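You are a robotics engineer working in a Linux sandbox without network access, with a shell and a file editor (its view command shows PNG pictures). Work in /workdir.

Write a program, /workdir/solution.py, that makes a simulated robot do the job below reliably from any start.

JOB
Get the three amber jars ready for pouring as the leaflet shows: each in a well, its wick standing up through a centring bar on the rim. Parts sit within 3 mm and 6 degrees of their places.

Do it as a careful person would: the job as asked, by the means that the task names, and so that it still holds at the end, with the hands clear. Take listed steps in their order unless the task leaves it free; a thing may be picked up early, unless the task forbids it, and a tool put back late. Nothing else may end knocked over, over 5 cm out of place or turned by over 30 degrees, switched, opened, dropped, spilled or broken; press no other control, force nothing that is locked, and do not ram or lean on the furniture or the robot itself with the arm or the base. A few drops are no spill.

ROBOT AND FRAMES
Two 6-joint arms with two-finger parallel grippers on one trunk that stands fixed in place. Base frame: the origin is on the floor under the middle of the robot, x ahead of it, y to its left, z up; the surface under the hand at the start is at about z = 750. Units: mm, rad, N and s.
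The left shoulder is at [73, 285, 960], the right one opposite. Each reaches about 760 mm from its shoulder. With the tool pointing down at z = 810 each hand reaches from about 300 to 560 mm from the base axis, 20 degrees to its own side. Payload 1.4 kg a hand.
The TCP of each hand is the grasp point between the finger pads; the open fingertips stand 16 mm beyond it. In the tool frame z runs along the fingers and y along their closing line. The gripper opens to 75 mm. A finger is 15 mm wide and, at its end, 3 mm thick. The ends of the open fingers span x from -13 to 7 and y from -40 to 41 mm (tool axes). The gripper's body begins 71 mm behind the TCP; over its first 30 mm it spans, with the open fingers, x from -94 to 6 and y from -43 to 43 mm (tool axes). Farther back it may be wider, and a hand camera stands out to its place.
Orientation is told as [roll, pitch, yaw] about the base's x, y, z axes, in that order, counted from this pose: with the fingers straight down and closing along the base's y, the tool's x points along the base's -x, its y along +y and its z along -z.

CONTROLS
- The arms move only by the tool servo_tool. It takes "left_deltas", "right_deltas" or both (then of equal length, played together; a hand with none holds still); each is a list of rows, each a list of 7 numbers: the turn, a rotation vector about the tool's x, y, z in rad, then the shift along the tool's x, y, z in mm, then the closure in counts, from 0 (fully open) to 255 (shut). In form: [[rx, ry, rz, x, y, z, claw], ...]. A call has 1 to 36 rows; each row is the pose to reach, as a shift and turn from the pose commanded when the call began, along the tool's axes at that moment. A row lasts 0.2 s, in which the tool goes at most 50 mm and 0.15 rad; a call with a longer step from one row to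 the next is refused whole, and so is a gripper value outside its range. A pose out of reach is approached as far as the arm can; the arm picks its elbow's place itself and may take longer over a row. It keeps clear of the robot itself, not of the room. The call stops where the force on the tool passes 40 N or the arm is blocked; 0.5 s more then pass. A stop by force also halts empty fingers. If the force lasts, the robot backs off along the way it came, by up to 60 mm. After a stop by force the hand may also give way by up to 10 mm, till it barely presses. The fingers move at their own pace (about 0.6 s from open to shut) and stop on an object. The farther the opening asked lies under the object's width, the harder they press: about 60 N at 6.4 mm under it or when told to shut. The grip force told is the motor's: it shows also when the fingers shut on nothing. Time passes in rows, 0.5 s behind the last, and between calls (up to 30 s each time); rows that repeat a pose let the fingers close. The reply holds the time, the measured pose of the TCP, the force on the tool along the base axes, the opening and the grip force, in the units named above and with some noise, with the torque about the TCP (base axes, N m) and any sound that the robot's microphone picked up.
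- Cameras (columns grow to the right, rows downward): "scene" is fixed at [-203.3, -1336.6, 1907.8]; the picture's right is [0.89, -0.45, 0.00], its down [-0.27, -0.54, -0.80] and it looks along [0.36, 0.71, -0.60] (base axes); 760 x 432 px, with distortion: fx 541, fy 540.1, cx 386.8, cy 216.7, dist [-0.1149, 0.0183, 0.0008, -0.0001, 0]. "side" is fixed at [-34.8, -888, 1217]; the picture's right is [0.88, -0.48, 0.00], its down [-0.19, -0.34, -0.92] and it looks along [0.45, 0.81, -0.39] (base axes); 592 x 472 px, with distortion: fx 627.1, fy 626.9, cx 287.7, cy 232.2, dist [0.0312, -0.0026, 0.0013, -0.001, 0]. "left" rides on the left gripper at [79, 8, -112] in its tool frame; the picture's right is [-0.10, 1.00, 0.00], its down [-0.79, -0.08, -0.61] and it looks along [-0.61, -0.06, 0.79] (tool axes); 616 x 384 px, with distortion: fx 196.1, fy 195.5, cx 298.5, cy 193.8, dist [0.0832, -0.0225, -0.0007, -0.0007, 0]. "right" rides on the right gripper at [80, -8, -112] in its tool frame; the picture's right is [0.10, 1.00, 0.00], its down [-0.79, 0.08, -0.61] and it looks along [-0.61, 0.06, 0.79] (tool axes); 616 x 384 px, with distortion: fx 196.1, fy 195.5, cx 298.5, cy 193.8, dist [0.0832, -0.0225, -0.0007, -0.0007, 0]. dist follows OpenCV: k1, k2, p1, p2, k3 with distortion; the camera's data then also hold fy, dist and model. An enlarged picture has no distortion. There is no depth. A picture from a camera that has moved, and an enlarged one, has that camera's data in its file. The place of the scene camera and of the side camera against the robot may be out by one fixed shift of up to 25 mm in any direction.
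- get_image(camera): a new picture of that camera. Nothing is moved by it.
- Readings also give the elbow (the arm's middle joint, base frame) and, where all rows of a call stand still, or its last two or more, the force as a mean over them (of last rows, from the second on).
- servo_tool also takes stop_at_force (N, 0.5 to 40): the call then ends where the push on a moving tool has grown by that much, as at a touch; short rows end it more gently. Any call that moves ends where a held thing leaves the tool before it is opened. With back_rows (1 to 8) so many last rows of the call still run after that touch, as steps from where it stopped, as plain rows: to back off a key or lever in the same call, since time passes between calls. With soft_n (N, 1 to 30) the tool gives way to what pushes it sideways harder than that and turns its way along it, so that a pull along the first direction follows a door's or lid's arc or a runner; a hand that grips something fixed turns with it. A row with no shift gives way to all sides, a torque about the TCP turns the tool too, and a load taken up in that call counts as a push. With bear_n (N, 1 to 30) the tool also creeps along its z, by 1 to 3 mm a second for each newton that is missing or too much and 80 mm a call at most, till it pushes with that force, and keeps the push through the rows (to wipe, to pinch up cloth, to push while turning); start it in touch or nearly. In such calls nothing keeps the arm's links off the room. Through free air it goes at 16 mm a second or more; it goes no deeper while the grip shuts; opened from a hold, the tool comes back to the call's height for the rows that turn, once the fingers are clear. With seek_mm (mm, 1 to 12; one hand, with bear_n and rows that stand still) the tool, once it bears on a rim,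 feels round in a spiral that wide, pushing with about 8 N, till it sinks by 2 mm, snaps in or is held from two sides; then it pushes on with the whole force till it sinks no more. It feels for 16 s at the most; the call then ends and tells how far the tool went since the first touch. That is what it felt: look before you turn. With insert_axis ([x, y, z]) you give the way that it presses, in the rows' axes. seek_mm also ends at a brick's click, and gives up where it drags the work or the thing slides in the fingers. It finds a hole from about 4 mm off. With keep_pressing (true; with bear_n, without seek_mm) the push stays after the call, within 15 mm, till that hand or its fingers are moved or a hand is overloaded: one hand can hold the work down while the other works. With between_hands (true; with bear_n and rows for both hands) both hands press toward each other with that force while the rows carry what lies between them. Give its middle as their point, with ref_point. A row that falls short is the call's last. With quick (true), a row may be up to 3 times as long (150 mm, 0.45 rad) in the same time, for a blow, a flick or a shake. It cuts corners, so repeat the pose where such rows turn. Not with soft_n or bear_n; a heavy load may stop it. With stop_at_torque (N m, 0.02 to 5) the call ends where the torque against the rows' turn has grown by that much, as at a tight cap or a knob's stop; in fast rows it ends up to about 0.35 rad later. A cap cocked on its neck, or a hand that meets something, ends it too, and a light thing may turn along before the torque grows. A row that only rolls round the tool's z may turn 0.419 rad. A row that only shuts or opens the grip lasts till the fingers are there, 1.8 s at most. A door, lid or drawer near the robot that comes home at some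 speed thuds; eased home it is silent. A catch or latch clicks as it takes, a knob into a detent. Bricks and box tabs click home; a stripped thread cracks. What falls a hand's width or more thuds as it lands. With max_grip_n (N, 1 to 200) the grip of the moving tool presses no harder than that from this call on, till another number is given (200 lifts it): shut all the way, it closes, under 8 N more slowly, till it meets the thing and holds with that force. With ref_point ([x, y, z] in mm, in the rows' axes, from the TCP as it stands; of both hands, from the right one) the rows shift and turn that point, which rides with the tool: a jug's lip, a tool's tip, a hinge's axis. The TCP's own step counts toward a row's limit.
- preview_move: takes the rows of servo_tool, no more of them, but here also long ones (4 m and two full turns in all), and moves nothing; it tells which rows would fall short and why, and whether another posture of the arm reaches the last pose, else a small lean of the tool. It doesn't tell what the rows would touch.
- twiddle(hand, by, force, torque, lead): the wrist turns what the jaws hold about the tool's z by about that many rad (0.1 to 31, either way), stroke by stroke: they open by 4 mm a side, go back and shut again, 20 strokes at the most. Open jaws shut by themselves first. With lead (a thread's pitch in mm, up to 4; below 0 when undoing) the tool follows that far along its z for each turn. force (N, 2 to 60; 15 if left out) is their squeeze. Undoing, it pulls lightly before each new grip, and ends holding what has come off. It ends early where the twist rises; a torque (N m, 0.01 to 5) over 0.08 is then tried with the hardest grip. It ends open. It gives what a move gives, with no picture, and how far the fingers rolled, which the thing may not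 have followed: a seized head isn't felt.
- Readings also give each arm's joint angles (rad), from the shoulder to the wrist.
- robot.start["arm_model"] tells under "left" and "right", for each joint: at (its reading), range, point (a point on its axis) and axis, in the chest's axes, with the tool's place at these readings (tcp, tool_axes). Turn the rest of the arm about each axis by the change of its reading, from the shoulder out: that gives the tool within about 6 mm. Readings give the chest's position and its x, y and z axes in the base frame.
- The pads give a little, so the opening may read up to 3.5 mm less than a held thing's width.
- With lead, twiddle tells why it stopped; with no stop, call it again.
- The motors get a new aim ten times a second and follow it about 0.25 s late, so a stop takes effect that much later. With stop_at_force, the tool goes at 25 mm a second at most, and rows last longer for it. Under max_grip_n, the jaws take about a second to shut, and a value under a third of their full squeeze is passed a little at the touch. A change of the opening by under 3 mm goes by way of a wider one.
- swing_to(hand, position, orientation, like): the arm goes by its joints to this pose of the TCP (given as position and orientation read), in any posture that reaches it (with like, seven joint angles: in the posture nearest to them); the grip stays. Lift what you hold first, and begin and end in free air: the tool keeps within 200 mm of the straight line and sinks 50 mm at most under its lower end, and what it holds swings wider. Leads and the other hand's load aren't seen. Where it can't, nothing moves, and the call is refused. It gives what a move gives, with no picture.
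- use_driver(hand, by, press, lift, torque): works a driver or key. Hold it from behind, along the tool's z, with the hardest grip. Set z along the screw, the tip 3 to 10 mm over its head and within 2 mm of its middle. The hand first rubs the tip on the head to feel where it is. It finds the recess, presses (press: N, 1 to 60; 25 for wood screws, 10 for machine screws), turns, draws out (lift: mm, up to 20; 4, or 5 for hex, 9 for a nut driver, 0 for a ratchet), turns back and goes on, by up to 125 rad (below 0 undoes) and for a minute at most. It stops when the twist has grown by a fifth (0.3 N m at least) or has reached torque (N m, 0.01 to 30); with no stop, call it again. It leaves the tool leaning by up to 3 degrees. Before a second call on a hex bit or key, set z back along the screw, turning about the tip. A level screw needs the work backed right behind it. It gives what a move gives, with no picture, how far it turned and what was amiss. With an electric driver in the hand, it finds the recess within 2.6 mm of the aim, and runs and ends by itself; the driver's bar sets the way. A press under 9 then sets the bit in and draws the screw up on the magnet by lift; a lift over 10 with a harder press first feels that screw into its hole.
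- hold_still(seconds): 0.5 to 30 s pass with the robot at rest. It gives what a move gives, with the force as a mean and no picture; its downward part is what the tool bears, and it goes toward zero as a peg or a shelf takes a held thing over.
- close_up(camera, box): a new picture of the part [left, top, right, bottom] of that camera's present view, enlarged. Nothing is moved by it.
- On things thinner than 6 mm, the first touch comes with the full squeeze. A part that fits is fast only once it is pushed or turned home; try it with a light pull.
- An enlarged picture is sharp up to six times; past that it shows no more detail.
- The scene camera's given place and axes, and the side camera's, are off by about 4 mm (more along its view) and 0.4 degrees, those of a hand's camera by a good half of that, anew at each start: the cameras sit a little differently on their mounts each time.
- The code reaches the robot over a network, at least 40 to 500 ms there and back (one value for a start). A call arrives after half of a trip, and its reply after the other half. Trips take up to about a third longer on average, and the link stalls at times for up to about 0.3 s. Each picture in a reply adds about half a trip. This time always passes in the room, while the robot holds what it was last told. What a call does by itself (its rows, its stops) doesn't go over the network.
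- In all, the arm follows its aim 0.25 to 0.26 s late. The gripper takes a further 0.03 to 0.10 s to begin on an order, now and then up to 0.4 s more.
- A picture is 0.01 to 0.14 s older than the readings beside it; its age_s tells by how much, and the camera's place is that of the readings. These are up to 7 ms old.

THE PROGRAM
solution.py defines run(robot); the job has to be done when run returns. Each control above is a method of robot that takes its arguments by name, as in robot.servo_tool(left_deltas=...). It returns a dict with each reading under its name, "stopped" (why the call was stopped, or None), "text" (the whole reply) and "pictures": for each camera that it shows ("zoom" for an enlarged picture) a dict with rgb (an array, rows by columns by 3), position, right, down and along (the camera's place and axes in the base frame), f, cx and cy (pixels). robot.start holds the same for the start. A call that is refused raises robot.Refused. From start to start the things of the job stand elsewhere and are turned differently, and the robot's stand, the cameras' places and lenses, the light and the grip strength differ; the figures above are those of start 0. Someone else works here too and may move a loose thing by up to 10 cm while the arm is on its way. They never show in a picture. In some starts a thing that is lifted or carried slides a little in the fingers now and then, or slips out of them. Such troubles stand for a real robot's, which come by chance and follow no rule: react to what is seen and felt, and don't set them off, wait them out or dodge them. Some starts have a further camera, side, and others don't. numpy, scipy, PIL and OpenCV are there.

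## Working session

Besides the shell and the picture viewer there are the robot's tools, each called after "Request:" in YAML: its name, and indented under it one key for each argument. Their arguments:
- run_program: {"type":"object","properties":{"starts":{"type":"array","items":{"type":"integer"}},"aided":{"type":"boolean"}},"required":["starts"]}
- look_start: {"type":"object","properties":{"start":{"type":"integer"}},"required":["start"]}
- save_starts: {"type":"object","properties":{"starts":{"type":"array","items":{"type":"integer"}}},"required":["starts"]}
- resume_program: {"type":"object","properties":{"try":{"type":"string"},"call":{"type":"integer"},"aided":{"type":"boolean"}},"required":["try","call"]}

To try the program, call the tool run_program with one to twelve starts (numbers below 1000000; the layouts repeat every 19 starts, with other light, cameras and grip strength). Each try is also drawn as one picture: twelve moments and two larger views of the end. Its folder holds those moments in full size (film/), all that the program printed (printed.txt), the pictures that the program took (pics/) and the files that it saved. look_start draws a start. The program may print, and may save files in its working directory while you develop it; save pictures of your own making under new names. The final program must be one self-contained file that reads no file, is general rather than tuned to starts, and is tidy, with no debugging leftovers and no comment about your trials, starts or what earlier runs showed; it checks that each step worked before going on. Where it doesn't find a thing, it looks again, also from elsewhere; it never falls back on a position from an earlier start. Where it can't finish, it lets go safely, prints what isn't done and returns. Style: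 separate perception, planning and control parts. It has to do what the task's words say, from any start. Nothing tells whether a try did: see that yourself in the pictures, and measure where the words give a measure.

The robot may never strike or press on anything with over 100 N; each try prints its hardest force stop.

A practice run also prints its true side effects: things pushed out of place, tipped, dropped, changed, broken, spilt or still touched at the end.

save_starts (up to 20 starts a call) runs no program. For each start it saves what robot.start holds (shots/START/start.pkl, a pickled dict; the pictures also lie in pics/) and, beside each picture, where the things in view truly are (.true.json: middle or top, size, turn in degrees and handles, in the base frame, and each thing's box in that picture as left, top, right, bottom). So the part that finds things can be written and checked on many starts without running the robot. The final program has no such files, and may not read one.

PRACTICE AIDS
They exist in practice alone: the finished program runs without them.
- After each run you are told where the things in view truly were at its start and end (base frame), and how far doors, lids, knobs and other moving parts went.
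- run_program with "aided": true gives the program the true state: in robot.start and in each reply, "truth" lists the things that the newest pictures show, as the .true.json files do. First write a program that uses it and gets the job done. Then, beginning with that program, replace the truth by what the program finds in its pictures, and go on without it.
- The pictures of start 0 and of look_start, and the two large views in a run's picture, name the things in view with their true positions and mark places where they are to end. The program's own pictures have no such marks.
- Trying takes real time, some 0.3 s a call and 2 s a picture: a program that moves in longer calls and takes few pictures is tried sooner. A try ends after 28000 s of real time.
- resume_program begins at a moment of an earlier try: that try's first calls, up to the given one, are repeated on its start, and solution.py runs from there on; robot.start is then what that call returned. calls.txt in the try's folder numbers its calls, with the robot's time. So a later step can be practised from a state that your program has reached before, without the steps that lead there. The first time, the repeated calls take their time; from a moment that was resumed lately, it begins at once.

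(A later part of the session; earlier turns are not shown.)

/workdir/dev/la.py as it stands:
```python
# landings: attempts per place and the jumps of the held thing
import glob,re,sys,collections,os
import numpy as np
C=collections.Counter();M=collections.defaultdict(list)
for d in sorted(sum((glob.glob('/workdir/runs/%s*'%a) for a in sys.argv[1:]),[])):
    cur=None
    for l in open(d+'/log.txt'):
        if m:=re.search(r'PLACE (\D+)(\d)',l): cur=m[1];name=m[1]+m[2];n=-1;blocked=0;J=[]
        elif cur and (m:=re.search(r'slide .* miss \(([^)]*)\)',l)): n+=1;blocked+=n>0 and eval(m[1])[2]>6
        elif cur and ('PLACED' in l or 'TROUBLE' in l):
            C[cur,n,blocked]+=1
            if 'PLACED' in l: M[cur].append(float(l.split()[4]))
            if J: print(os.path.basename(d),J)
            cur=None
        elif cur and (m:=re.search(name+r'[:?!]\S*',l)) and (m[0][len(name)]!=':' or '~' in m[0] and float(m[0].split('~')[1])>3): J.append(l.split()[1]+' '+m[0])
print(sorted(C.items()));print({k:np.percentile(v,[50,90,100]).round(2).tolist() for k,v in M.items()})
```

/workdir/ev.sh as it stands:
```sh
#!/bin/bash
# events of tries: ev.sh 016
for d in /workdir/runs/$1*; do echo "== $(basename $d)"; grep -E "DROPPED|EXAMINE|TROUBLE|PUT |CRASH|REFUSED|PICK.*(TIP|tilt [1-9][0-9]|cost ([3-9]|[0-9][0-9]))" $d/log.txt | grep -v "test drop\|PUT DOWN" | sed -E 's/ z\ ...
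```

Request:
run_program:
  starts: [62,63,64,65,66,67,68,69,70,71,72,73]

```text
start 62: the program ran to its end; ended at 733 s after 312 calls; force stops 0; side effects: none; picture: runs/021_start62/film.png
truly, at the start (base frame, mm): amber votive jar middle [595.0, 8.0, 779.0], turned -88.0 degrees; waxed votive wick middle [398.0, -243.0, 797.0], turned -90.0 degrees; teal centring bar middle [445.0, -428.0, 756.0], turned 39.0 degrees; amber votive jar middle [571.0, 203.0, 779.0], turned 14.0 degrees; waxed votive wick middle [458.0, -243.0, 797.0], turned -90.0 degrees; teal centring bar middle [525.0, -347.0, 756.0], turned 104.0 degrees; amber votive jar middle [371.0, 174.0, 779.0], turned -99.0 degrees; waxed votive wick middle [518.0, -244.0, 797.0], turned -90.0 degrees; teal centring bar middle [361.0, -126.0, 756.0], turned -66.0 degrees; green plastic wax scraper middle [200.0, -680.0, 753.0], turned -85.0 degrees; yellow sponge middle [110.0, -680.0, 763.0]; blue dried flower middle [282.0, -705.0, 756.0], turned -132.0 degrees; cooling plate middle [465.0, -50.0, 762.0], turned -90.0 degrees; blue dried flower middle [310.0, -705.0, 756.0], turned -150.0 degrees; blue dried flower middle [297.0, -720.0, 761.0], turned -172.0 degrees; blue dried flower middle [338.0, -704.0, 756.0], turned -161.0 degrees
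truly, at the end (base frame, mm): amber votive jar middle [465.0, -137.0, 791.0], turned -118.0 degrees; waxed votive wick middle [466.0, -51.0, 810.0], turned -78.0 degrees; teal centring bar middle [465.0, -51.0, 820.0], turned 0.0 degrees; amber votive jar middle [466.0, -50.0, 791.0], turned -25.0 degrees; waxed votive wick middle [464.0, -137.0, 810.0], turned -83.0 degrees; teal centring bar middle [464.0, -137.0, 820.0], turned -180.0 degrees; amber votive jar middle [464.0, 39.0, 791.0], turned -109.0 degrees; waxed votive wick middle [465.0, 39.0, 810.0], turned -68.0 degrees; teal centring bar middle [464.0, 38.0, 820.0], turned 0.0 degrees; wick stand middle [458.0, -243.0, 755.0], turned -90.0 degrees; green plastic wax scraper middle [200.0, -680.0, 753.0], turned -85.0 degrees; blue dried flower middle [282.0, -705.0, 756.0], turned -132.0 degrees; blue dried flower middle [310.0, -705.0, 756.0], turned -150.0 degrees; blue dried flower middle [338.0, -704.0, 756.0], turned -161.0 degrees; blue dried flower middle [297.0, -720.0, 761.0], turned -172.0 degrees; blue dried flower middle [326.0, -720.0, 761.0], turned -163.0 degrees

start 63: the program ran to its end; ended at 690 s after 277 calls; force stops 0; side effects: none; picture: runs/021_start63/film.png
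truly, at the start (base frame, mm): amber votive jar middle [387.0, 205.0, 779.0], turned -46.0 degrees; waxed votive wick middle [483.0, -254.0, 797.0], turned -91.0 degrees; teal centring bar middle [616.0, -160.0, 756.0], turned 42.0 degrees; amber votive jar middle [541.0, 174.0, 779.0], turned 43.0 degrees; waxed votive wick middle [543.0, -255.0, 797.0], turned -91.0 degrees; teal centring bar middle [329.0, -322.0, 756.0], turned 91.0 degrees; amber votive jar middle [351.0, 314.0, 779.0], turned 47.0 degrees; waxed votive wick middle [603.0, -256.0, 797.0], turned -91.0 degrees; teal centring bar middle [436.0, -384.0, 756.0], turned -166.0 degrees; green plastic wax scraper middle [200.0, -680.0, 753.0], turned -85.0 degrees; blue dried flower middle [282.0, -705.0, 756.0], turned -132.0 degrees; cooling plate middle [465.0, -50.0, 762.0], turned -90.0 degrees; yellow sponge middle [110.0, -680.0, 763.0]; blue dried flower middle [310.0, -705.0, 756.0], turned -150.0 degrees; blue dried flower middle [297.0, -720.0, 761.0], turned -172.0 degrees; blue dried flower middle [338.0, -704.0, 756.0], turned -161.0 degrees
truly, at the end (base frame, mm): amber votive jar middle [466.0, -138.0, 791.0], turned -86.0 degrees; waxed votive wick middle [467.0, -138.0, 810.0], turned -87.0 degrees; teal centring bar middle [465.0, 37.0, 820.0], turned 0.0 degrees; amber votive jar middle [466.0, -51.0, 791.0], turned 22.0 degrees; waxed votive wick middle [465.0, -52.0, 810.0], turned -75.0 degrees; teal centring bar middle [466.0, -138.0, 820.0], turned 179.0 degrees; amber votive jar middle [465.0, 39.0, 791.0], turned 6.0 degrees; waxed votive wick middle [465.0, 38.0, 810.0], turned -68.0 degrees; teal centring bar middle [466.0, -51.0, 820.0], turned 180.0 degrees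; green plastic wax scraper middle [200.0, -680.0, 753.0], turned -85.0 degrees; wick stand middle [543.0, -255.0, 755.0], turned -91.0 degrees; blue dried flower middle [282.0, -705.0, 756.0], turned -132.0 degrees; blue dried flower middle [310.0, -705.0, 756.0], turned -150.0 degrees; blue dried flower middle [338.0, -704.0, 756.0], turned -161.0 degrees; blue dried flower middle [297.0, -720.0, 761.0], turned -172.0 degrees; blue dried flower middle [326.0, -720.0, 761.0], turned -163.0 degrees
truly, parts that move: blue flower box lid turns from 0 (shut) to 115 (open) degrees: -0 at the start, -0 to -0 on the way, -0 at the end

start 64: the program ran to its end; ended at 656 s after 270 calls; force stops 0; side effects: none; picture: runs/021_start64/film.png
truly, at the start (base frame, mm): amber votive jar middle [571.0, 191.0, 779.0], turned -146.0 degrees; waxed votive wick middle [344.0, -247.0, 797.0], turned -90.0 degrees; teal centring bar middle [235.0, -138.0, 756.0], turned 138.0 degrees; amber votive jar middle [413.0, 143.0, 779.0], turned -41.0 degrees; waxed votive wick middle [404.0, -247.0, 797.0], turned -90.0 degrees; teal centring bar middle [527.0, -144.0, 756.0], turned -105.0 degrees; amber votive jar middle [375.0, 271.0, 779.0], turned -47.0 degrees; waxed votive wick middle [464.0, -248.0, 797.0], turned -90.0 degrees; teal centring bar middle [260.0, -273.0, 756.0], turned 54.0 degrees; cooling plate middle [365.0, -50.0, 762.0], turned -90.0 degrees; wick stand middle [404.0, -247.0, 755.0], turned -90.0 degrees; leaflet middle [688.0, -97.0, 883.0], turned -95.0 degrees
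truly, at the end (base frame, mm): amber votive jar middle [366.0, -138.0, 791.0], turned 164.0 degrees; waxed votive wick middle [365.0, -139.0, 810.0], turned -81.0 degrees; teal centring bar middle [366.0, 38.0, 820.0], turned -180.0 degrees; amber votive jar middle [365.0, -49.0, 791.0], turned -71.0 degrees; waxed votive wick middle [365.0, -51.0, 810.0], turned -68.0 degrees; teal centring bar middle [365.0, -50.0, 820.0], turned 180.0 degrees; amber votive jar middle [366.0, 38.0, 791.0], turned -86.0 degrees; waxed votive wick middle [367.0, 38.0, 810.0], turned -59.0 degrees; teal centring bar middle [366.0, -138.0, 820.0], turned 0.0 degrees; wick stand middle [405.0, -247.0, 755.0], turned -90.0 degrees; yellow dried flower middle [352.0, -694.0, 756.0], turned -103.0 degrees; blue dried flower middle [238.0, -704.0, 756.0], turned -161.0 degrees; yellow dried flower middle [380.0, -695.0, 756.0], turned -138.0 degrees; blue dried flower middle [210.0, -705.0, 756.0], turned -150.0 degrees; yellow dried flower middle [367.0, -709.0, 761.0], turned -170.0 degrees; yellow dried flower middle [408.0, -695.0, 756.0], turned -136.0 degrees

start 65: the program ran to its end; ended at 675 s after 283 calls; force stops 0; side effects: none; picture: runs/021_start65/film.png
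truly, at the start (base frame, mm): amber votive jar middle [294.0, 407.0, 779.0], turned 103.0 degrees; waxed votive wick middle [578.0, 58.0, 797.0], turned -33.0 degrees; teal centring bar middle [677.0, -54.0, 756.0], turned -12.0 degrees; amber votive jar middle [359.0, 502.0, 779.0], turned 172.0 degrees; waxed votive wick middle [610.0, 109.0, 797.0], turned -33.0 degrees; teal centring bar middle [546.0, 322.0, 756.0], turned 36.0 degrees; amber votive jar middle [537.0, 413.0, 779.0], turned -127.0 degrees; waxed votive wick middle [642.0, 160.0, 797.0], turned -33.0 degrees; teal centring bar middle [371.0, 127.0, 756.0], turned -8.0 degrees; cooling plate middle [470.0, 258.0, 762.0], turned -45.0 degrees; pink jar candle middle [527.0, -576.0, 784.0], turned -135.0 degrees; cream jar candle middle [583.0, -499.0, 784.0], turned -135.0 degrees; yellow sponge middle [665.0, -438.0, 763.0]; wick stand middle [610.0, 109.0, 755.0], turned -33.0 degrees; empty candle jar middle [647.0, -576.0, 784.0], turned -135.0 degrees
truly, at the end (base frame, mm): amber votive jar middle [409.0, 320.0, 791.0], turned 59.0 degrees; waxed votive wick middle [410.0, 320.0, 810.0], turned -13.0 degrees; teal centring bar middle [533.0, 195.0, 820.0], turned 45.0 degrees; amber votive jar middle [471.0, 258.0, 791.0], turned 127.0 degrees; waxed votive wick middle [471.0, 258.0, 810.0], turned -23.0 degrees; teal centring bar middle [408.0, 321.0, 820.0], turned 46.0 degrees; amber votive jar middle [533.0, 196.0, 791.0], turned -152.0 degrees; waxed votive wick middle [533.0, 196.0, 810.0], turned -35.0 degrees; teal centring bar middle [471.0, 258.0, 820.0], turned 45.0 degrees; cooling plate middle [470.0, 258.0, 762.0], turned -45.0 degrees; pink jar candle middle [527.0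, -576.0, 784.0], turned -135.0 degrees; cream jar candle middle [583.0, -499.0, 784.0], turned -135.0 degrees; wick stand middle [610.0, 109.0, 755.0], turned -33.0 degrees; yellow sponge middle [665.0, -438.0, 763.0]

start 66: the program ran to its end; ended at 662 s after 276 calls; force stops 0; side effects: none; picture: runs/021_start66/film.png
truly, at the start (base frame, mm): amber votive jar middle [611.0, 48.0, 779.0], turned 128.0 degrees; waxed votive wick middle [432.0, -324.0, 797.0], turned -64.0 degrees; teal centring bar middle [335.0, -333.0, 756.0], turned -4.0 degrees; amber votive jar middle [636.0, -66.0, 779.0], turned 172.0 degrees; waxed votive wick middle [485.0, -297.0, 797.0], turned -64.0 degrees; teal centring bar middle [348.0, -101.0, 756.0], turned -177.0 degrees; amber votive jar middle [447.0, 209.0, 779.0], turned -59.0 degrees; waxed votive wick middle [539.0, -271.0, 797.0], turned -64.0 degrees; teal centring bar middle [338.0, -250.0, 756.0], turned 130.0 degrees; green plastic wax scraper middle [200.0, -680.0, 753.0], turned -85.0 degrees; yellow sponge middle [110.0, -680.0, 763.0]; blue dried flower middle [282.0, -705.0, 756.0], turned -132.0 degrees; blue dried flower middle [310.0, -705.0, 756.0], turned -150.0 degrees; blue dried flower middle [297.0, -720.0, 761.0], turned -172.0 degrees; blue flower box lid middle [308.0, -750.0, 792.0], turned to -0.0 degrees (shut 0.0, open 115.0); cooling plate middle [465.0, -50.0, 762.0], turned -90.0 degrees
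truly, at the end (base frame, mm): amber votive jar middle [466.0, -139.0, 791.0], turned 112.0 degrees; waxed votive wick middle [466.0, -139.0, 810.0], turned -43.0 degrees; teal centring bar middle [465.0, -139.0, 820.0], turned 0.0 degrees; amber votive jar middle [464.0, -50.0, 791.0], turned -160.0 degrees; waxed votive wick middle [464.0, -51.0, 810.0], turned -34.0 degrees; teal centring bar middle [464.0, -50.0, 820.0], turned 180.0 degrees; amber votive jar middle [465.0, 39.0, 791.0], turned -79.0 degrees; waxed votive wick middle [463.0, 38.0, 811.0], turned -30.0 degrees; teal centring bar middle [465.0, 38.0, 820.0], turned 180.0 degrees; wick stand middle [486.0, -297.0, 755.0], turned -64.0 degrees; green plastic wax scraper middle [200.0, -680.0, 753.0], turned -85.0 degrees; blue dried flower middle [282.0, -705.0, 756.0], turned -132.0 degrees; blue dried flower middle [310.0, -705.0, 756.0], turned -150.0 degrees; blue dried flower middle [338.0, -704.0, 756.0], turned -161.0 degrees; blue dried flower middle [297.0, -720.0, 761.0], turned -172.0 degrees; blue dried flower middle [326.0, -720.0, 761.0], turned -163.0 degrees
truly, parts that move: blue flower box lid turns from 0 (shut) to 115 (open) degrees: -0 at the start, -0 to -0 on the way, -0 at the end

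start 67: the program ran to its end; ended at 613 s after 246 calls; force stops 0; side effects: none; picture: runs/021_start67/film.png
truly, at the start (base frame, mm): amber votive jar middle [394.0, 129.0, 779.0], turned 35.0 degrees; waxed votive wick middle [396.0, -351.0, 797.0], turned -60.0 degrees; teal centring bar middle [306.0, -54.0, 756.0], turned -121.0 degrees; amber votive jar middle [556.0, 197.0, 779.0], turned -10.0 degrees; waxed votive wick middle [448.0, -321.0, 797.0], turned -60.0 degrees; teal centring bar middle [287.0, -448.0, 756.0], turned -33.0 degrees; amber votive jar middle [458.0, 280.0, 779.0], turned -103.0 degrees; waxed votive wick middle [500.0, -291.0, 797.0], turned -60.0 degrees; teal centring bar middle [323.0, -185.0, 756.0], turned -135.0 degrees; cooling plate middle [415.0, -100.0, 762.0], turned -90.0 degrees; wick stand middle [448.0, -321.0, 755.0], turned -60.0 degrees; leaflet middle [650.0, -117.0, 883.0], turned -90.0 degrees
truly, at the end (base frame, mm): amber votive jar middle [416.0, -188.0, 791.0], turned -4.0 degrees; waxed votive wick middle [417.0, -189.0, 810.0], turned -32.0 degrees; teal centring bar middle [415.0, -13.0, 820.0], turned 180.0 degrees; amber votive jar middle [416.0, -101.0, 791.0], turned -50.0 degrees; waxed votive wick middle [416.0, -102.0, 810.0], turned -33.0 degrees; teal centring bar middle [416.0, -101.0, 820.0], turned 0.0 degrees; amber votive jar middle [416.0, -12.0, 791.0], turned -144.0 degrees; waxed votive wick middle [416.0, -13.0, 810.0], turned -24.0 degrees; teal centring bar middle [415.0, -189.0, 820.0], turned 180.0 degrees; wick stand middle [448.0, -321.0, 755.0], turned -60.0 degrees; cooling plate middle [415.0, -100.0, 762.0], turned -90.0 degrees;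 green plastic wax scraper middle [150.0, -730.0, 753.0], turned -85.0 degrees; blue dried flower middle [288.0, -754.0, 756.0], turned -161.0 degrees; blue dried flower middle [260.0, -755.0, 756.0], turned -150.0 degrees; blue dried flower middle [232.0, -755.0, 756.0], turned -132.0 degrees; yellow dried flower middle [402.0, -744.0, 756.0], turned -103.0 degrees

start 68: the program ran to its end; ended at 699 s after 284 calls; force stops 0; side effects: none; picture: runs/021_start68/film.png
truly, at the start (base frame, mm): amber votive jar middle [563.0, 28.0, 779.0], turned 87.0 degrees; waxed votive wick middle [510.0, -274.0, 797.0], turned -92.0 degrees; teal centring bar middle [348.0, 0.0, 756.0], turned 0.0 degrees; amber votive jar middle [543.0, 135.0, 779.0], turned -164.0 degrees; waxed votive wick middle [570.0, -277.0, 797.0], turned -92.0 degrees; teal centring bar middle [383.0, -276.0, 756.0], turned -137.0 degrees; amber votive jar middle [397.0, 237.0, 779.0], turned -92.0 degrees; waxed votive wick middle [630.0, -279.0, 797.0], turned -92.0 degrees; teal centring bar middle [354.0, -190.0, 756.0], turned 1.0 degrees; green plastic wax scraper middle [200.0, -680.0, 753.0], turned -85.0 degrees; cooling plate middle [465.0, -50.0, 762.0], turned -90.0 degrees; blue dried flower middle [282.0, -705.0, 756.0], turned -132.0 degrees; blue dried flower middle [310.0, -705.0, 756.0], turned -150.0 degrees; yellow sponge middle [110.0, -680.0, 763.0]; blue dried flower middle [297.0, -720.0, 761.0], turned -172.0 degrees; blue dried flower middle [338.0, -704.0, 756.0], turned -161.0 degrees
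truly, at the end (base frame, mm): amber votive jar middle [465.0, -140.0, 791.0], turned 67.0 degrees; waxed votive wick middle [466.0, -52.0, 810.0], turned -78.0 degrees; teal centring bar middle [465.0, 38.0, 820.0], turned 0.0 degrees; amber votive jar middle [466.0, -51.0, 791.0], turned 166.0 degrees; waxed votive wick middle [465.0, -140.0, 810.0], turned -87.0 degrees; teal centring bar middle [464.0, -140.0, 820.0], turned 180.0 degrees; amber votive jar middle [466.0, 38.0, 791.0], turned -112.0 degrees; waxed votive wick middle [466.0, 37.0, 810.0], turned -69.0 degrees; teal centring bar middle [466.0, -51.0, 820.0], turned 0.0 degrees; green plastic wax scraper middle [200.0, -680.0, 753.0], turned -85.0 degrees; blue dried flower middle [282.0, -705.0, 756.0], turned -132.0 degrees; blue dried flower middle [310.0, -705.0, 756.0], turned -150.0 degrees; blue dried flower middle [338.0, -704.0, 756.0], turned -161.0 degrees; blue dried flower middle [297.0, -720.0, 761.0], turned -172.0 degrees; wick stand middle [570.0, -276.0, 755.0], turned -92.0 degrees; blue dried flower middle [326.0, -720.0, 761.0], turned -163.0 degrees

start 69: the program ran to its end; ended at 761 s after 277 calls; force stops 0; side effects: none; picture: runs/021_start69/film.png
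truly, at the start (base frame, mm): amber votive jar middle [453.0, 120.0, 779.0], turned 122.0 degrees; waxed votive wick middle [429.0, -208.0, 797.0], turned -110.0 degrees; teal centring bar middle [515.0, -439.0, 756.0], turned 39.0 degrees; amber votive jar middle [675.0, 117.0, 779.0], turned -135.0 degrees; waxed votive wick middle [485.0, -228.0, 797.0], turned -110.0 degrees; teal centring bar middle [665.0, -266.0, 756.0], turned 120.0 degrees; amber votive jar middle [433.0, 217.0, 779.0], turned -168.0 degrees; waxed votive wick middle [542.0, -248.0, 797.0], turned -110.0 degrees; teal centring bar middle [561.0, -324.0, 756.0], turned 138.0 degrees; wick stand middle [485.0, -228.0, 755.0], turned -110.0 degrees; cooling plate middle [565.0, 0.0, 762.0], turned -90.0 degrees; green plastic wax scraper middle [300.0, -630.0, 753.0], turned -85.0 degrees
truly, at the end (base frame, mm): amber votive jar middle [564.0, 0.0, 791.0], turned 103.0 degrees; waxed votive wick middle [563.0, 88.0, 811.0], turned -83.0 degrees; teal centring bar middle [565.0, 88.0, 820.0], turned 0.0 degrees; amber votive jar middle [564.0, -89.0, 791.0], turned -135.0 degrees; waxed votive wick middle [565.0, -90.0, 810.0], turned -97.0 degrees; teal centring bar middle [564.0, -1.0, 820.0], turned 180.0 degrees; amber votive jar middle [565.0, 88.0, 791.0], turned -177.0 degrees; waxed votive wick middle [564.0, -2.0, 810.0], turned -87.0 degrees; teal centring bar middle [564.0, -91.0, 820.0], turned 180.0 degrees; green plastic wax scraper middle [300.0, -630.0, 753.0], turned -85.0 degrees; yellow sponge middle [210.0, -630.0, 763.0]; wick stand middle [486.0, -228.0, 755.0], turned -110.0 degrees; cream jar candle middle [110.0, -615.0, 784.0], turned 180.0 degrees; blue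 dried flower middle [382.0, -655.0, 756.0], turned -132.0 degrees; blue dried flower middle [410.0, -655.0, 756.0], turned -150.0 degrees; blue dried flower middle [397.0, -670.0, 761.0], turned -172.0 degrees

start 70: the program ran to its end; ended at 911 s after 377 calls; force stops 0; side effects: none; picture: runs/021_start70/film.png
truly, at the start (base frame, mm): amber votive jar middle [451.0, 194.0, 779.0], turned -46.0 degrees; waxed votive wick middle [470.0, -296.0, 797.0], turned -84.0 degrees; teal centring bar middle [332.0, -422.0, 756.0], turned -21.0 degrees; amber votive jar middle [594.0, -58.0, 779.0], turned -101.0 degrees; waxed votive wick middle [530.0, -290.0, 797.0], turned -84.0 degrees; teal centring bar middle [298.0, -343.0, 756.0], turned 124.0 degrees; amber votive jar middle [538.0, 144.0, 779.0], turned -177.0 degrees; waxed votive wick middle [589.0, -284.0, 797.0], turned -84.0 degrees; teal centring bar middle [693.0, -411.0, 756.0], turned -117.0 degrees; green plastic wax scraper middle [200.0, -680.0, 753.0], turned -85.0 degrees; yellow sponge middle [110.0, -680.0, 763.0]; blue dried flower middle [282.0, -705.0, 756.0], turned -132.0 degrees; blue dried flower middle [310.0, -705.0, 756.0], turned -150.0 degrees; blue dried flower middle [297.0, -720.0, 761.0], turned -172.0 degrees; cooling plate middle [465.0, -50.0, 762.0], turned -90.0 degrees; blue flower box lid middle [308.0, -750.0, 792.0], turned to -0.0 degrees (shut 0.0, open 115.0)
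truly, at the end (base frame, mm): amber votive jar middle [464.0, 37.0, 791.0], turned -56.0 degrees; waxed votive wick middle [465.0, -140.0, 810.0], turned -70.0 degrees; teal centring bar middle [465.0, -51.0, 820.0], turned 0.0 degrees; amber votive jar middle [466.0, -139.0, 791.0], turned -71.0 degrees; waxed votive wick middle [464.0, -49.0, 811.0], turned 119.0 degrees; teal centring bar middle [466.0, -139.0, 820.0], turned -180.0 degrees; amber votive jar middle [465.0, -50.0, 791.0], turned 153.0 degrees; waxed votive wick middle [464.0, 37.0, 810.0], turned -50.0 degrees; teal centring bar middle [464.0, 37.0, 820.0], turned 179.0 degrees; wick stand middle [530.0, -290.0, 755.0], turned -84.0 degrees; green plastic wax scraper middle [200.0, -680.0, 753.0], turned -85.0 degrees; blue dried flower middle [282.0, -705.0, 756.0], turned -132.0 degrees; blue dried flower middle [310.0, -705.0, 756.0], turned -150.0 degrees; blue dried flower middle [338.0, -704.0, 756.0], turned -161.0 degrees; blue dried flower middle [297.0, -720.0, 761.0], turned -172.0 degrees; blue dried flower middle [326.0, -720.0, 761.0], turned -163.0 degrees
truly, parts that move: blue flower box lid turns from 0 (shut) to 115 (open) degrees: -0 at the start, -0 to -0 on the way, -0 at the end

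start 71: the program ran to its end; ended at 626 s after 262 calls; force stops 0; side effects: none; picture: runs/021_start71/film.png
truly, at the start (base frame, mm): amber votive jar middle [324.0, 145.0, 779.0], turned -129.0 degrees; waxed votive wick middle [430.0, -250.0, 797.0], turned -86.0 degrees; teal centring bar middle [429.0, -382.0, 756.0], turned -95.0 degrees; amber votive jar middle [567.0, 48.0, 779.0], turned -111.0 degrees; waxed votive wick middle [490.0, -246.0, 797.0], turned -86.0 degrees; teal centring bar middle [586.0, -472.0, 756.0], turned 42.0 degrees; amber votive jar middle [576.0, -165.0, 779.0], turned -142.0 degrees; waxed votive wick middle [550.0, -242.0, 797.0], turned -86.0 degrees; teal centring bar middle [505.0, -332.0, 756.0], turned 175.0 degrees; cooling plate middle [465.0, -50.0, 762.0], turned -90.0 degrees; wick stand middle [490.0, -246.0, 755.0], turned -86.0 degrees
truly, at the end (base frame, mm): amber votive jar middle [464.0, 38.0, 791.0], turned -130.0 degrees; waxed votive wick middle [465.0, -139.0, 810.0], turned -84.0 degrees; teal centring bar middle [466.0, -139.0, 820.0], turned 0.0 degrees; amber votive jar middle [465.0, -50.0, 791.0], turned -147.0 degrees; waxed votive wick middle [465.0, -51.0, 810.0], turned -60.0 degrees; teal centring bar middle [463.0, 38.0, 820.0], turned 0.0 degrees; amber votive jar middle [466.0, -139.0, 791.0], turned -141.0 degrees; waxed votive wick middle [464.0, 38.0, 810.0], turned -50.0 degrees; teal centring bar middle [465.0, -50.0, 820.0], turned 180.0 degrees; wick stand middle [490.0, -246.0, 755.0], turned -86.0 degrees; green plastic wax scraper middle [200.0, -680.0, 753.0], turned -85.0 degrees; blue dried flower middle [282.0, -705.0, 756.0], turned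 -132.0 degrees; blue dried flower middle [310.0, -705.0, 756.0], turned -150.0 degrees; blue dried flower middle [338.0, -704.0, 756.0], turned -161.0 degrees; blue dried flower middle [297.0, -720.0, 761.0], turned -172.0 degrees; blue dried flower middle [326.0, -720.0, 761.0], turned -163.0 degrees

start 72: the program ran to its end; ended at 734 s after 310 calls; force stops 0; side effects: none; picture: runs/021_start72/film.png
truly, at the start (base frame, mm): amber votive jar middle [603.0, -40.0, 779.0], turned -118.0 degrees; waxed votive wick middle [527.0, -241.0, 797.0], turned -87.0 degrees; teal centring bar middle [529.0, -411.0, 756.0], turned 69.0 degrees; amber votive jar middle [325.0, 192.0, 779.0], turned -109.0 degrees; waxed votive wick middle [587.0, -238.0, 797.0], turned -87.0 degrees; teal centring bar middle [315.0, -414.0, 756.0], turned -86.0 degrees; amber votive jar middle [438.0, 263.0, 779.0], turned 99.0 degrees; waxed votive wick middle [647.0, -235.0, 797.0], turned -87.0 degrees; teal centring bar middle [377.0, -453.0, 756.0], turned 93.0 degrees; cooling plate middle [465.0, -50.0, 762.0], turned -90.0 degrees; wick stand middle [587.0, -238.0, 755.0], turned -87.0 degrees
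truly, at the end (base frame, mm): amber votive jar middle [466.0, -138.0, 791.0], turned -127.0 degrees; waxed votive wick middle [467.0, -140.0, 810.0], turned -78.0 degrees; teal centring bar middle [465.0, 37.0, 820.0], turned 0.0 degrees; amber votive jar middle [465.0, 38.0, 791.0], turned -150.0 degrees; waxed votive wick middle [464.0, -51.0, 810.0], turned -64.0 degrees; teal centring bar middle [466.0, -139.0, 820.0], turned 0.0 degrees; amber votive jar middle [464.0, -50.0, 791.0], turned 30.0 degrees; waxed votive wick middle [467.0, 38.0, 811.0], turned -64.0 degrees; teal centring bar middle [465.0, -50.0, 820.0], turned -180.0 degrees; green plastic wax scraper middle [200.0, -680.0, 753.0], turned -85.0 degrees; blue dried flower middle [282.0, -705.0, 756.0], turned -132.0 degrees; blue dried flower middle [310.0, -705.0, 756.0], turned -150.0 degrees; blue dried flower middle [338.0, -704.0, 756.0], turned -161.0 degrees; blue dried flower middle [297.0, -720.0, 761.0], turned -172.0 degrees; blue dried flower middle [326.0, -720.0, 761.0], turned -163.0 degrees; yellow sponge middle [110.0, -680.0, 763.0]

start 73: the program ran to its end; ended at 1156 s after 421 calls; force stops 0; side effects: none; picture: runs/021_start73/film.png
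truly, at the start (base frame, mm): amber votive jar middle [484.0, 408.0, 779.0], turned 135.0 degrees; waxed votive wick middle [436.0, -248.0, 797.0], turned -59.0 degrees; teal centring bar middle [439.0, -412.0, 756.0], turned 178.0 degrees; amber votive jar middle [432.0, 133.0, 779.0], turned -114.0 degrees; waxed votive wick middle [487.0, -217.0, 797.0], turned -59.0 degrees; teal centring bar middle [606.0, -371.0, 756.0], turned -114.0 degrees; amber votive jar middle [549.0, 257.0, 779.0], turned 170.0 degrees; waxed votive wick middle [539.0, -186.0, 797.0], turned -59.0 degrees; teal centring bar middle [704.0, -383.0, 756.0], turned 25.0 degrees; yellow sponge middle [210.0, -630.0, 763.0]; green plastic wax scraper middle [300.0, -630.0, 753.0], turned -85.0 degrees; blue dried flower middle [382.0, -655.0, 756.0], turned -132.0 degrees; fragrance bottle cap middle [210.0, -770.0, 838.0], turned -100.0 degrees; blue dried flower middle [397.0, -670.0, 761.0], turned -172.0 degrees; blue dried flower middle [410.0, -655.0, 756.0], turned -150.0 degrees; blue flower box lid middle [408.0, -700.0, 792.0], turned to -0.0 degrees (shut 0.0, open 115.0)
truly, at the end (base frame, mm): amber votive jar middle [566.0, 88.0, 791.0], turned 105.0 degrees; waxed votive wick middle [564.0, 89.0, 811.0], turned -8.0 degrees; teal centring bar middle [565.0, 87.0, 820.0], turned 179.0 degrees; amber votive jar middle [564.0, -88.0, 791.0], turned -144.0 degrees; waxed votive wick middle [563.0, -88.0, 810.0], turned -50.0 degrees; teal centring bar middle [564.0, -88.0, 820.0], turned 180.0 degrees; amber votive jar middle [564.0, 0.0, 791.0], turned 138.0 degrees; waxed votive wick middle [564.0, -2.0, 810.0], turned -40.0 degrees; teal centring bar middle [564.0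, -2.0, 820.0], turned -1.0 degrees; green plastic wax scraper middle [300.0, -630.0, 753.0], turned -85.0 degrees; yellow sponge middle [210.0, -630.0, 763.0]; cream jar candle middle [110.0, -615.0, 784.0], turned 180.0 degrees; blue dried flower middle [382.0, -655.0, 756.0], turned -132.0 degrees; wick stand middle [488.0, -217.0, 755.0], turned -59.0 degrees; blue dried flower middle [410.0, -655.0, 756.0], turned -150.0 degrees; blue dried flower middle [397.0, -670.0, 761.0], turned -172.0 degrees
truly, parts that move: blue flower box lid turns from 0 (shut) to 115 (open) degrees: -0 at the start, -0 to -0 on the way, -0 at the end
```

```bash
cd /workdir; W=160 ./ev.sh 021; ls runs/021_start69 | head -20; cat runs/021_start69/printed.txt | head; cd dev && python la.py 021 | tail -20; python wp.py 021 | head -1
```

```text
== 021_start62
== 021_start63
224 562 TROUBLE the centring bar has been moved
== 021_start64
== 021_start65
 44 88 TROUBLE the jar has been moved
232 553 PICK bar2 right (680.9,-53.4,750) tilt 0 cost 6.6 lean 50 open 51 
244 577 PUT bar2 (480,99,750)
== 021_start66
== 021_start67
== 021_start68
== 021_start69
239 650 PUT bar1 (402,21,750)
== 021_start70
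 80 180 TROUBLE the right arm stopped: stopped in row 12 (right hand): the held thing left the tool; the commanded pose is now the measured one
 82 185 EXAMINE jar2 right (515.5,-114.7,760) 4
 92 201 EXAMINED loose tilt 0 
157 373 TROUBLE the right arm stopped: stopped in row 10 (right hand): the held thing left the tool; the commanded pose is now the measured one
159 378 EXAMINE wick1 right (527.5,-228.7,760) 4
169 393 EXAMINED loose tilt 96 
195 460 PICK wick1 right (533.1,-270.5,760) tilt 96 cost 14.5 lean 60 open 16 TIP
208 489 PUT wick1 (394.6,-30.5,760)
217 527 PICK wick1 left (394.7,-28.9,760.1) tilt 96 cost 8.5 lean 65 open 16 TIP
331 796 PICK bar1 right (690.3,-413.3,749.9) tilt 0 cost 4.2 lean 45 open 64 
351 847 TROUBLE the centring bar does not go down into its place
360 868 TROUBLE the centring bar does not go down into its place
== 021_start71
 70 161 TROUBLE the jar has been moved
== 021_start72
 31 70 TROUBLE something holds the left hand back
 58 135 TROUBLE the right arm stopped: stopped in row 13 (right hand): the held thing left the tool; the commanded pose is now the measured one
 60 140 EXAMINE jar2 right (523.5,-106.1,760) 4
 70 154 EXAMINED loose tilt 0 
268 640 TROUBLE the right arm stopped: stopped in row 9 (right hand): the held thing left the tool; the commanded pose is now the measured one
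270 645 EXAMINE bar1 right (538,-354,760) 4
280 660 EXAMINED loose tilt 0 
== 021_start73
 49 127 TROUBLE the jar has been moved
 52 141 EXAMINE jar2 left (549.7,258.7,760) 4
 55 147 EXAMINED loose tilt 0 
382 1048 PUT bar2 (402,21,750)
calls.txt
film
film.png
log.pkl
log.txt
ov001.jpg
ov002.jpg
ov003.jpg
ov004.jpg
ov005.jpg
ov006.jpg
ov007.jpg
ov008.jpg
ov009.jpg
ov010.jpg
ov011.jpg
ov012.jpg
ov013.jpg
ov014.jpg
ov015.jpg
021_start64 ['pic36 jar2?:52/37e4']
021_start66 ['pic25 jar2?:54/53', 'pic26 jar2?:43/62', 'pic27 jar2?:54/76e4']
021_start70 ['pic96 wick1:77/64~4.1']
021_start70 ['pic139 bar1:57/100~9.5']
021_start70 ['pic143 bar1:77/76e5~5.6', 'pic144 bar1?:45/46']
021_start70 ['pic147 bar1:73/48e6~3.7']
021_start72 ['pic16 jar0:1/96~28.4']
021_start72 ['pic46 jar1?:58/58e6', 'pic47 jar1?:39/28e4']
[(('bar', -1, 0), 1), (('bar', 1, 0), 35), (('bar', 1, 1), 2), (('bar', 2, 0), 1), (('jar', -1, 0), 3), (('jar', 1, 0), 36), (('wick', -1, 0), 1), (('wick', 1, 0), 33), (('wick', 2, 0), 6), (('wick', 3, 0), 4)]
{'jar': [0.46, 0.63, 0.67], 'wick': [0.31, 0.63, 0.99], 'bar': [0.25, 0.44, 0.6]}
numpy/_core/fromnumeric.py:3860: RuntimeWarning: Mean of empty slice.
  return _methods._mean(a, axis=axis, dtype=dtype,
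numpy/_core/_methods.py:144: RuntimeWarning: invalid value encountered in scalar divide
  ret = ret.dtype.type(ret / rcount)
Traceback (most recent call last):
  File "/workdir/dev/wp.py", line 17, in <module>
    print(len(rows),'sd top %.2f pocket %.2f'%tuple(np.sqrt(np.mean([np.square(x[2:4]) for x in rows],0))),'max',np.abs([x[2:4] for x in rows]).max(0))
                                              ~~~~~^^^^^^^^^^^^^^^^^^^^^^^^^^^^^^^^^^^^^^^^^^^^^^^^^^^^^^^
TypeError: 'numpy.float64' object is not iterable
```

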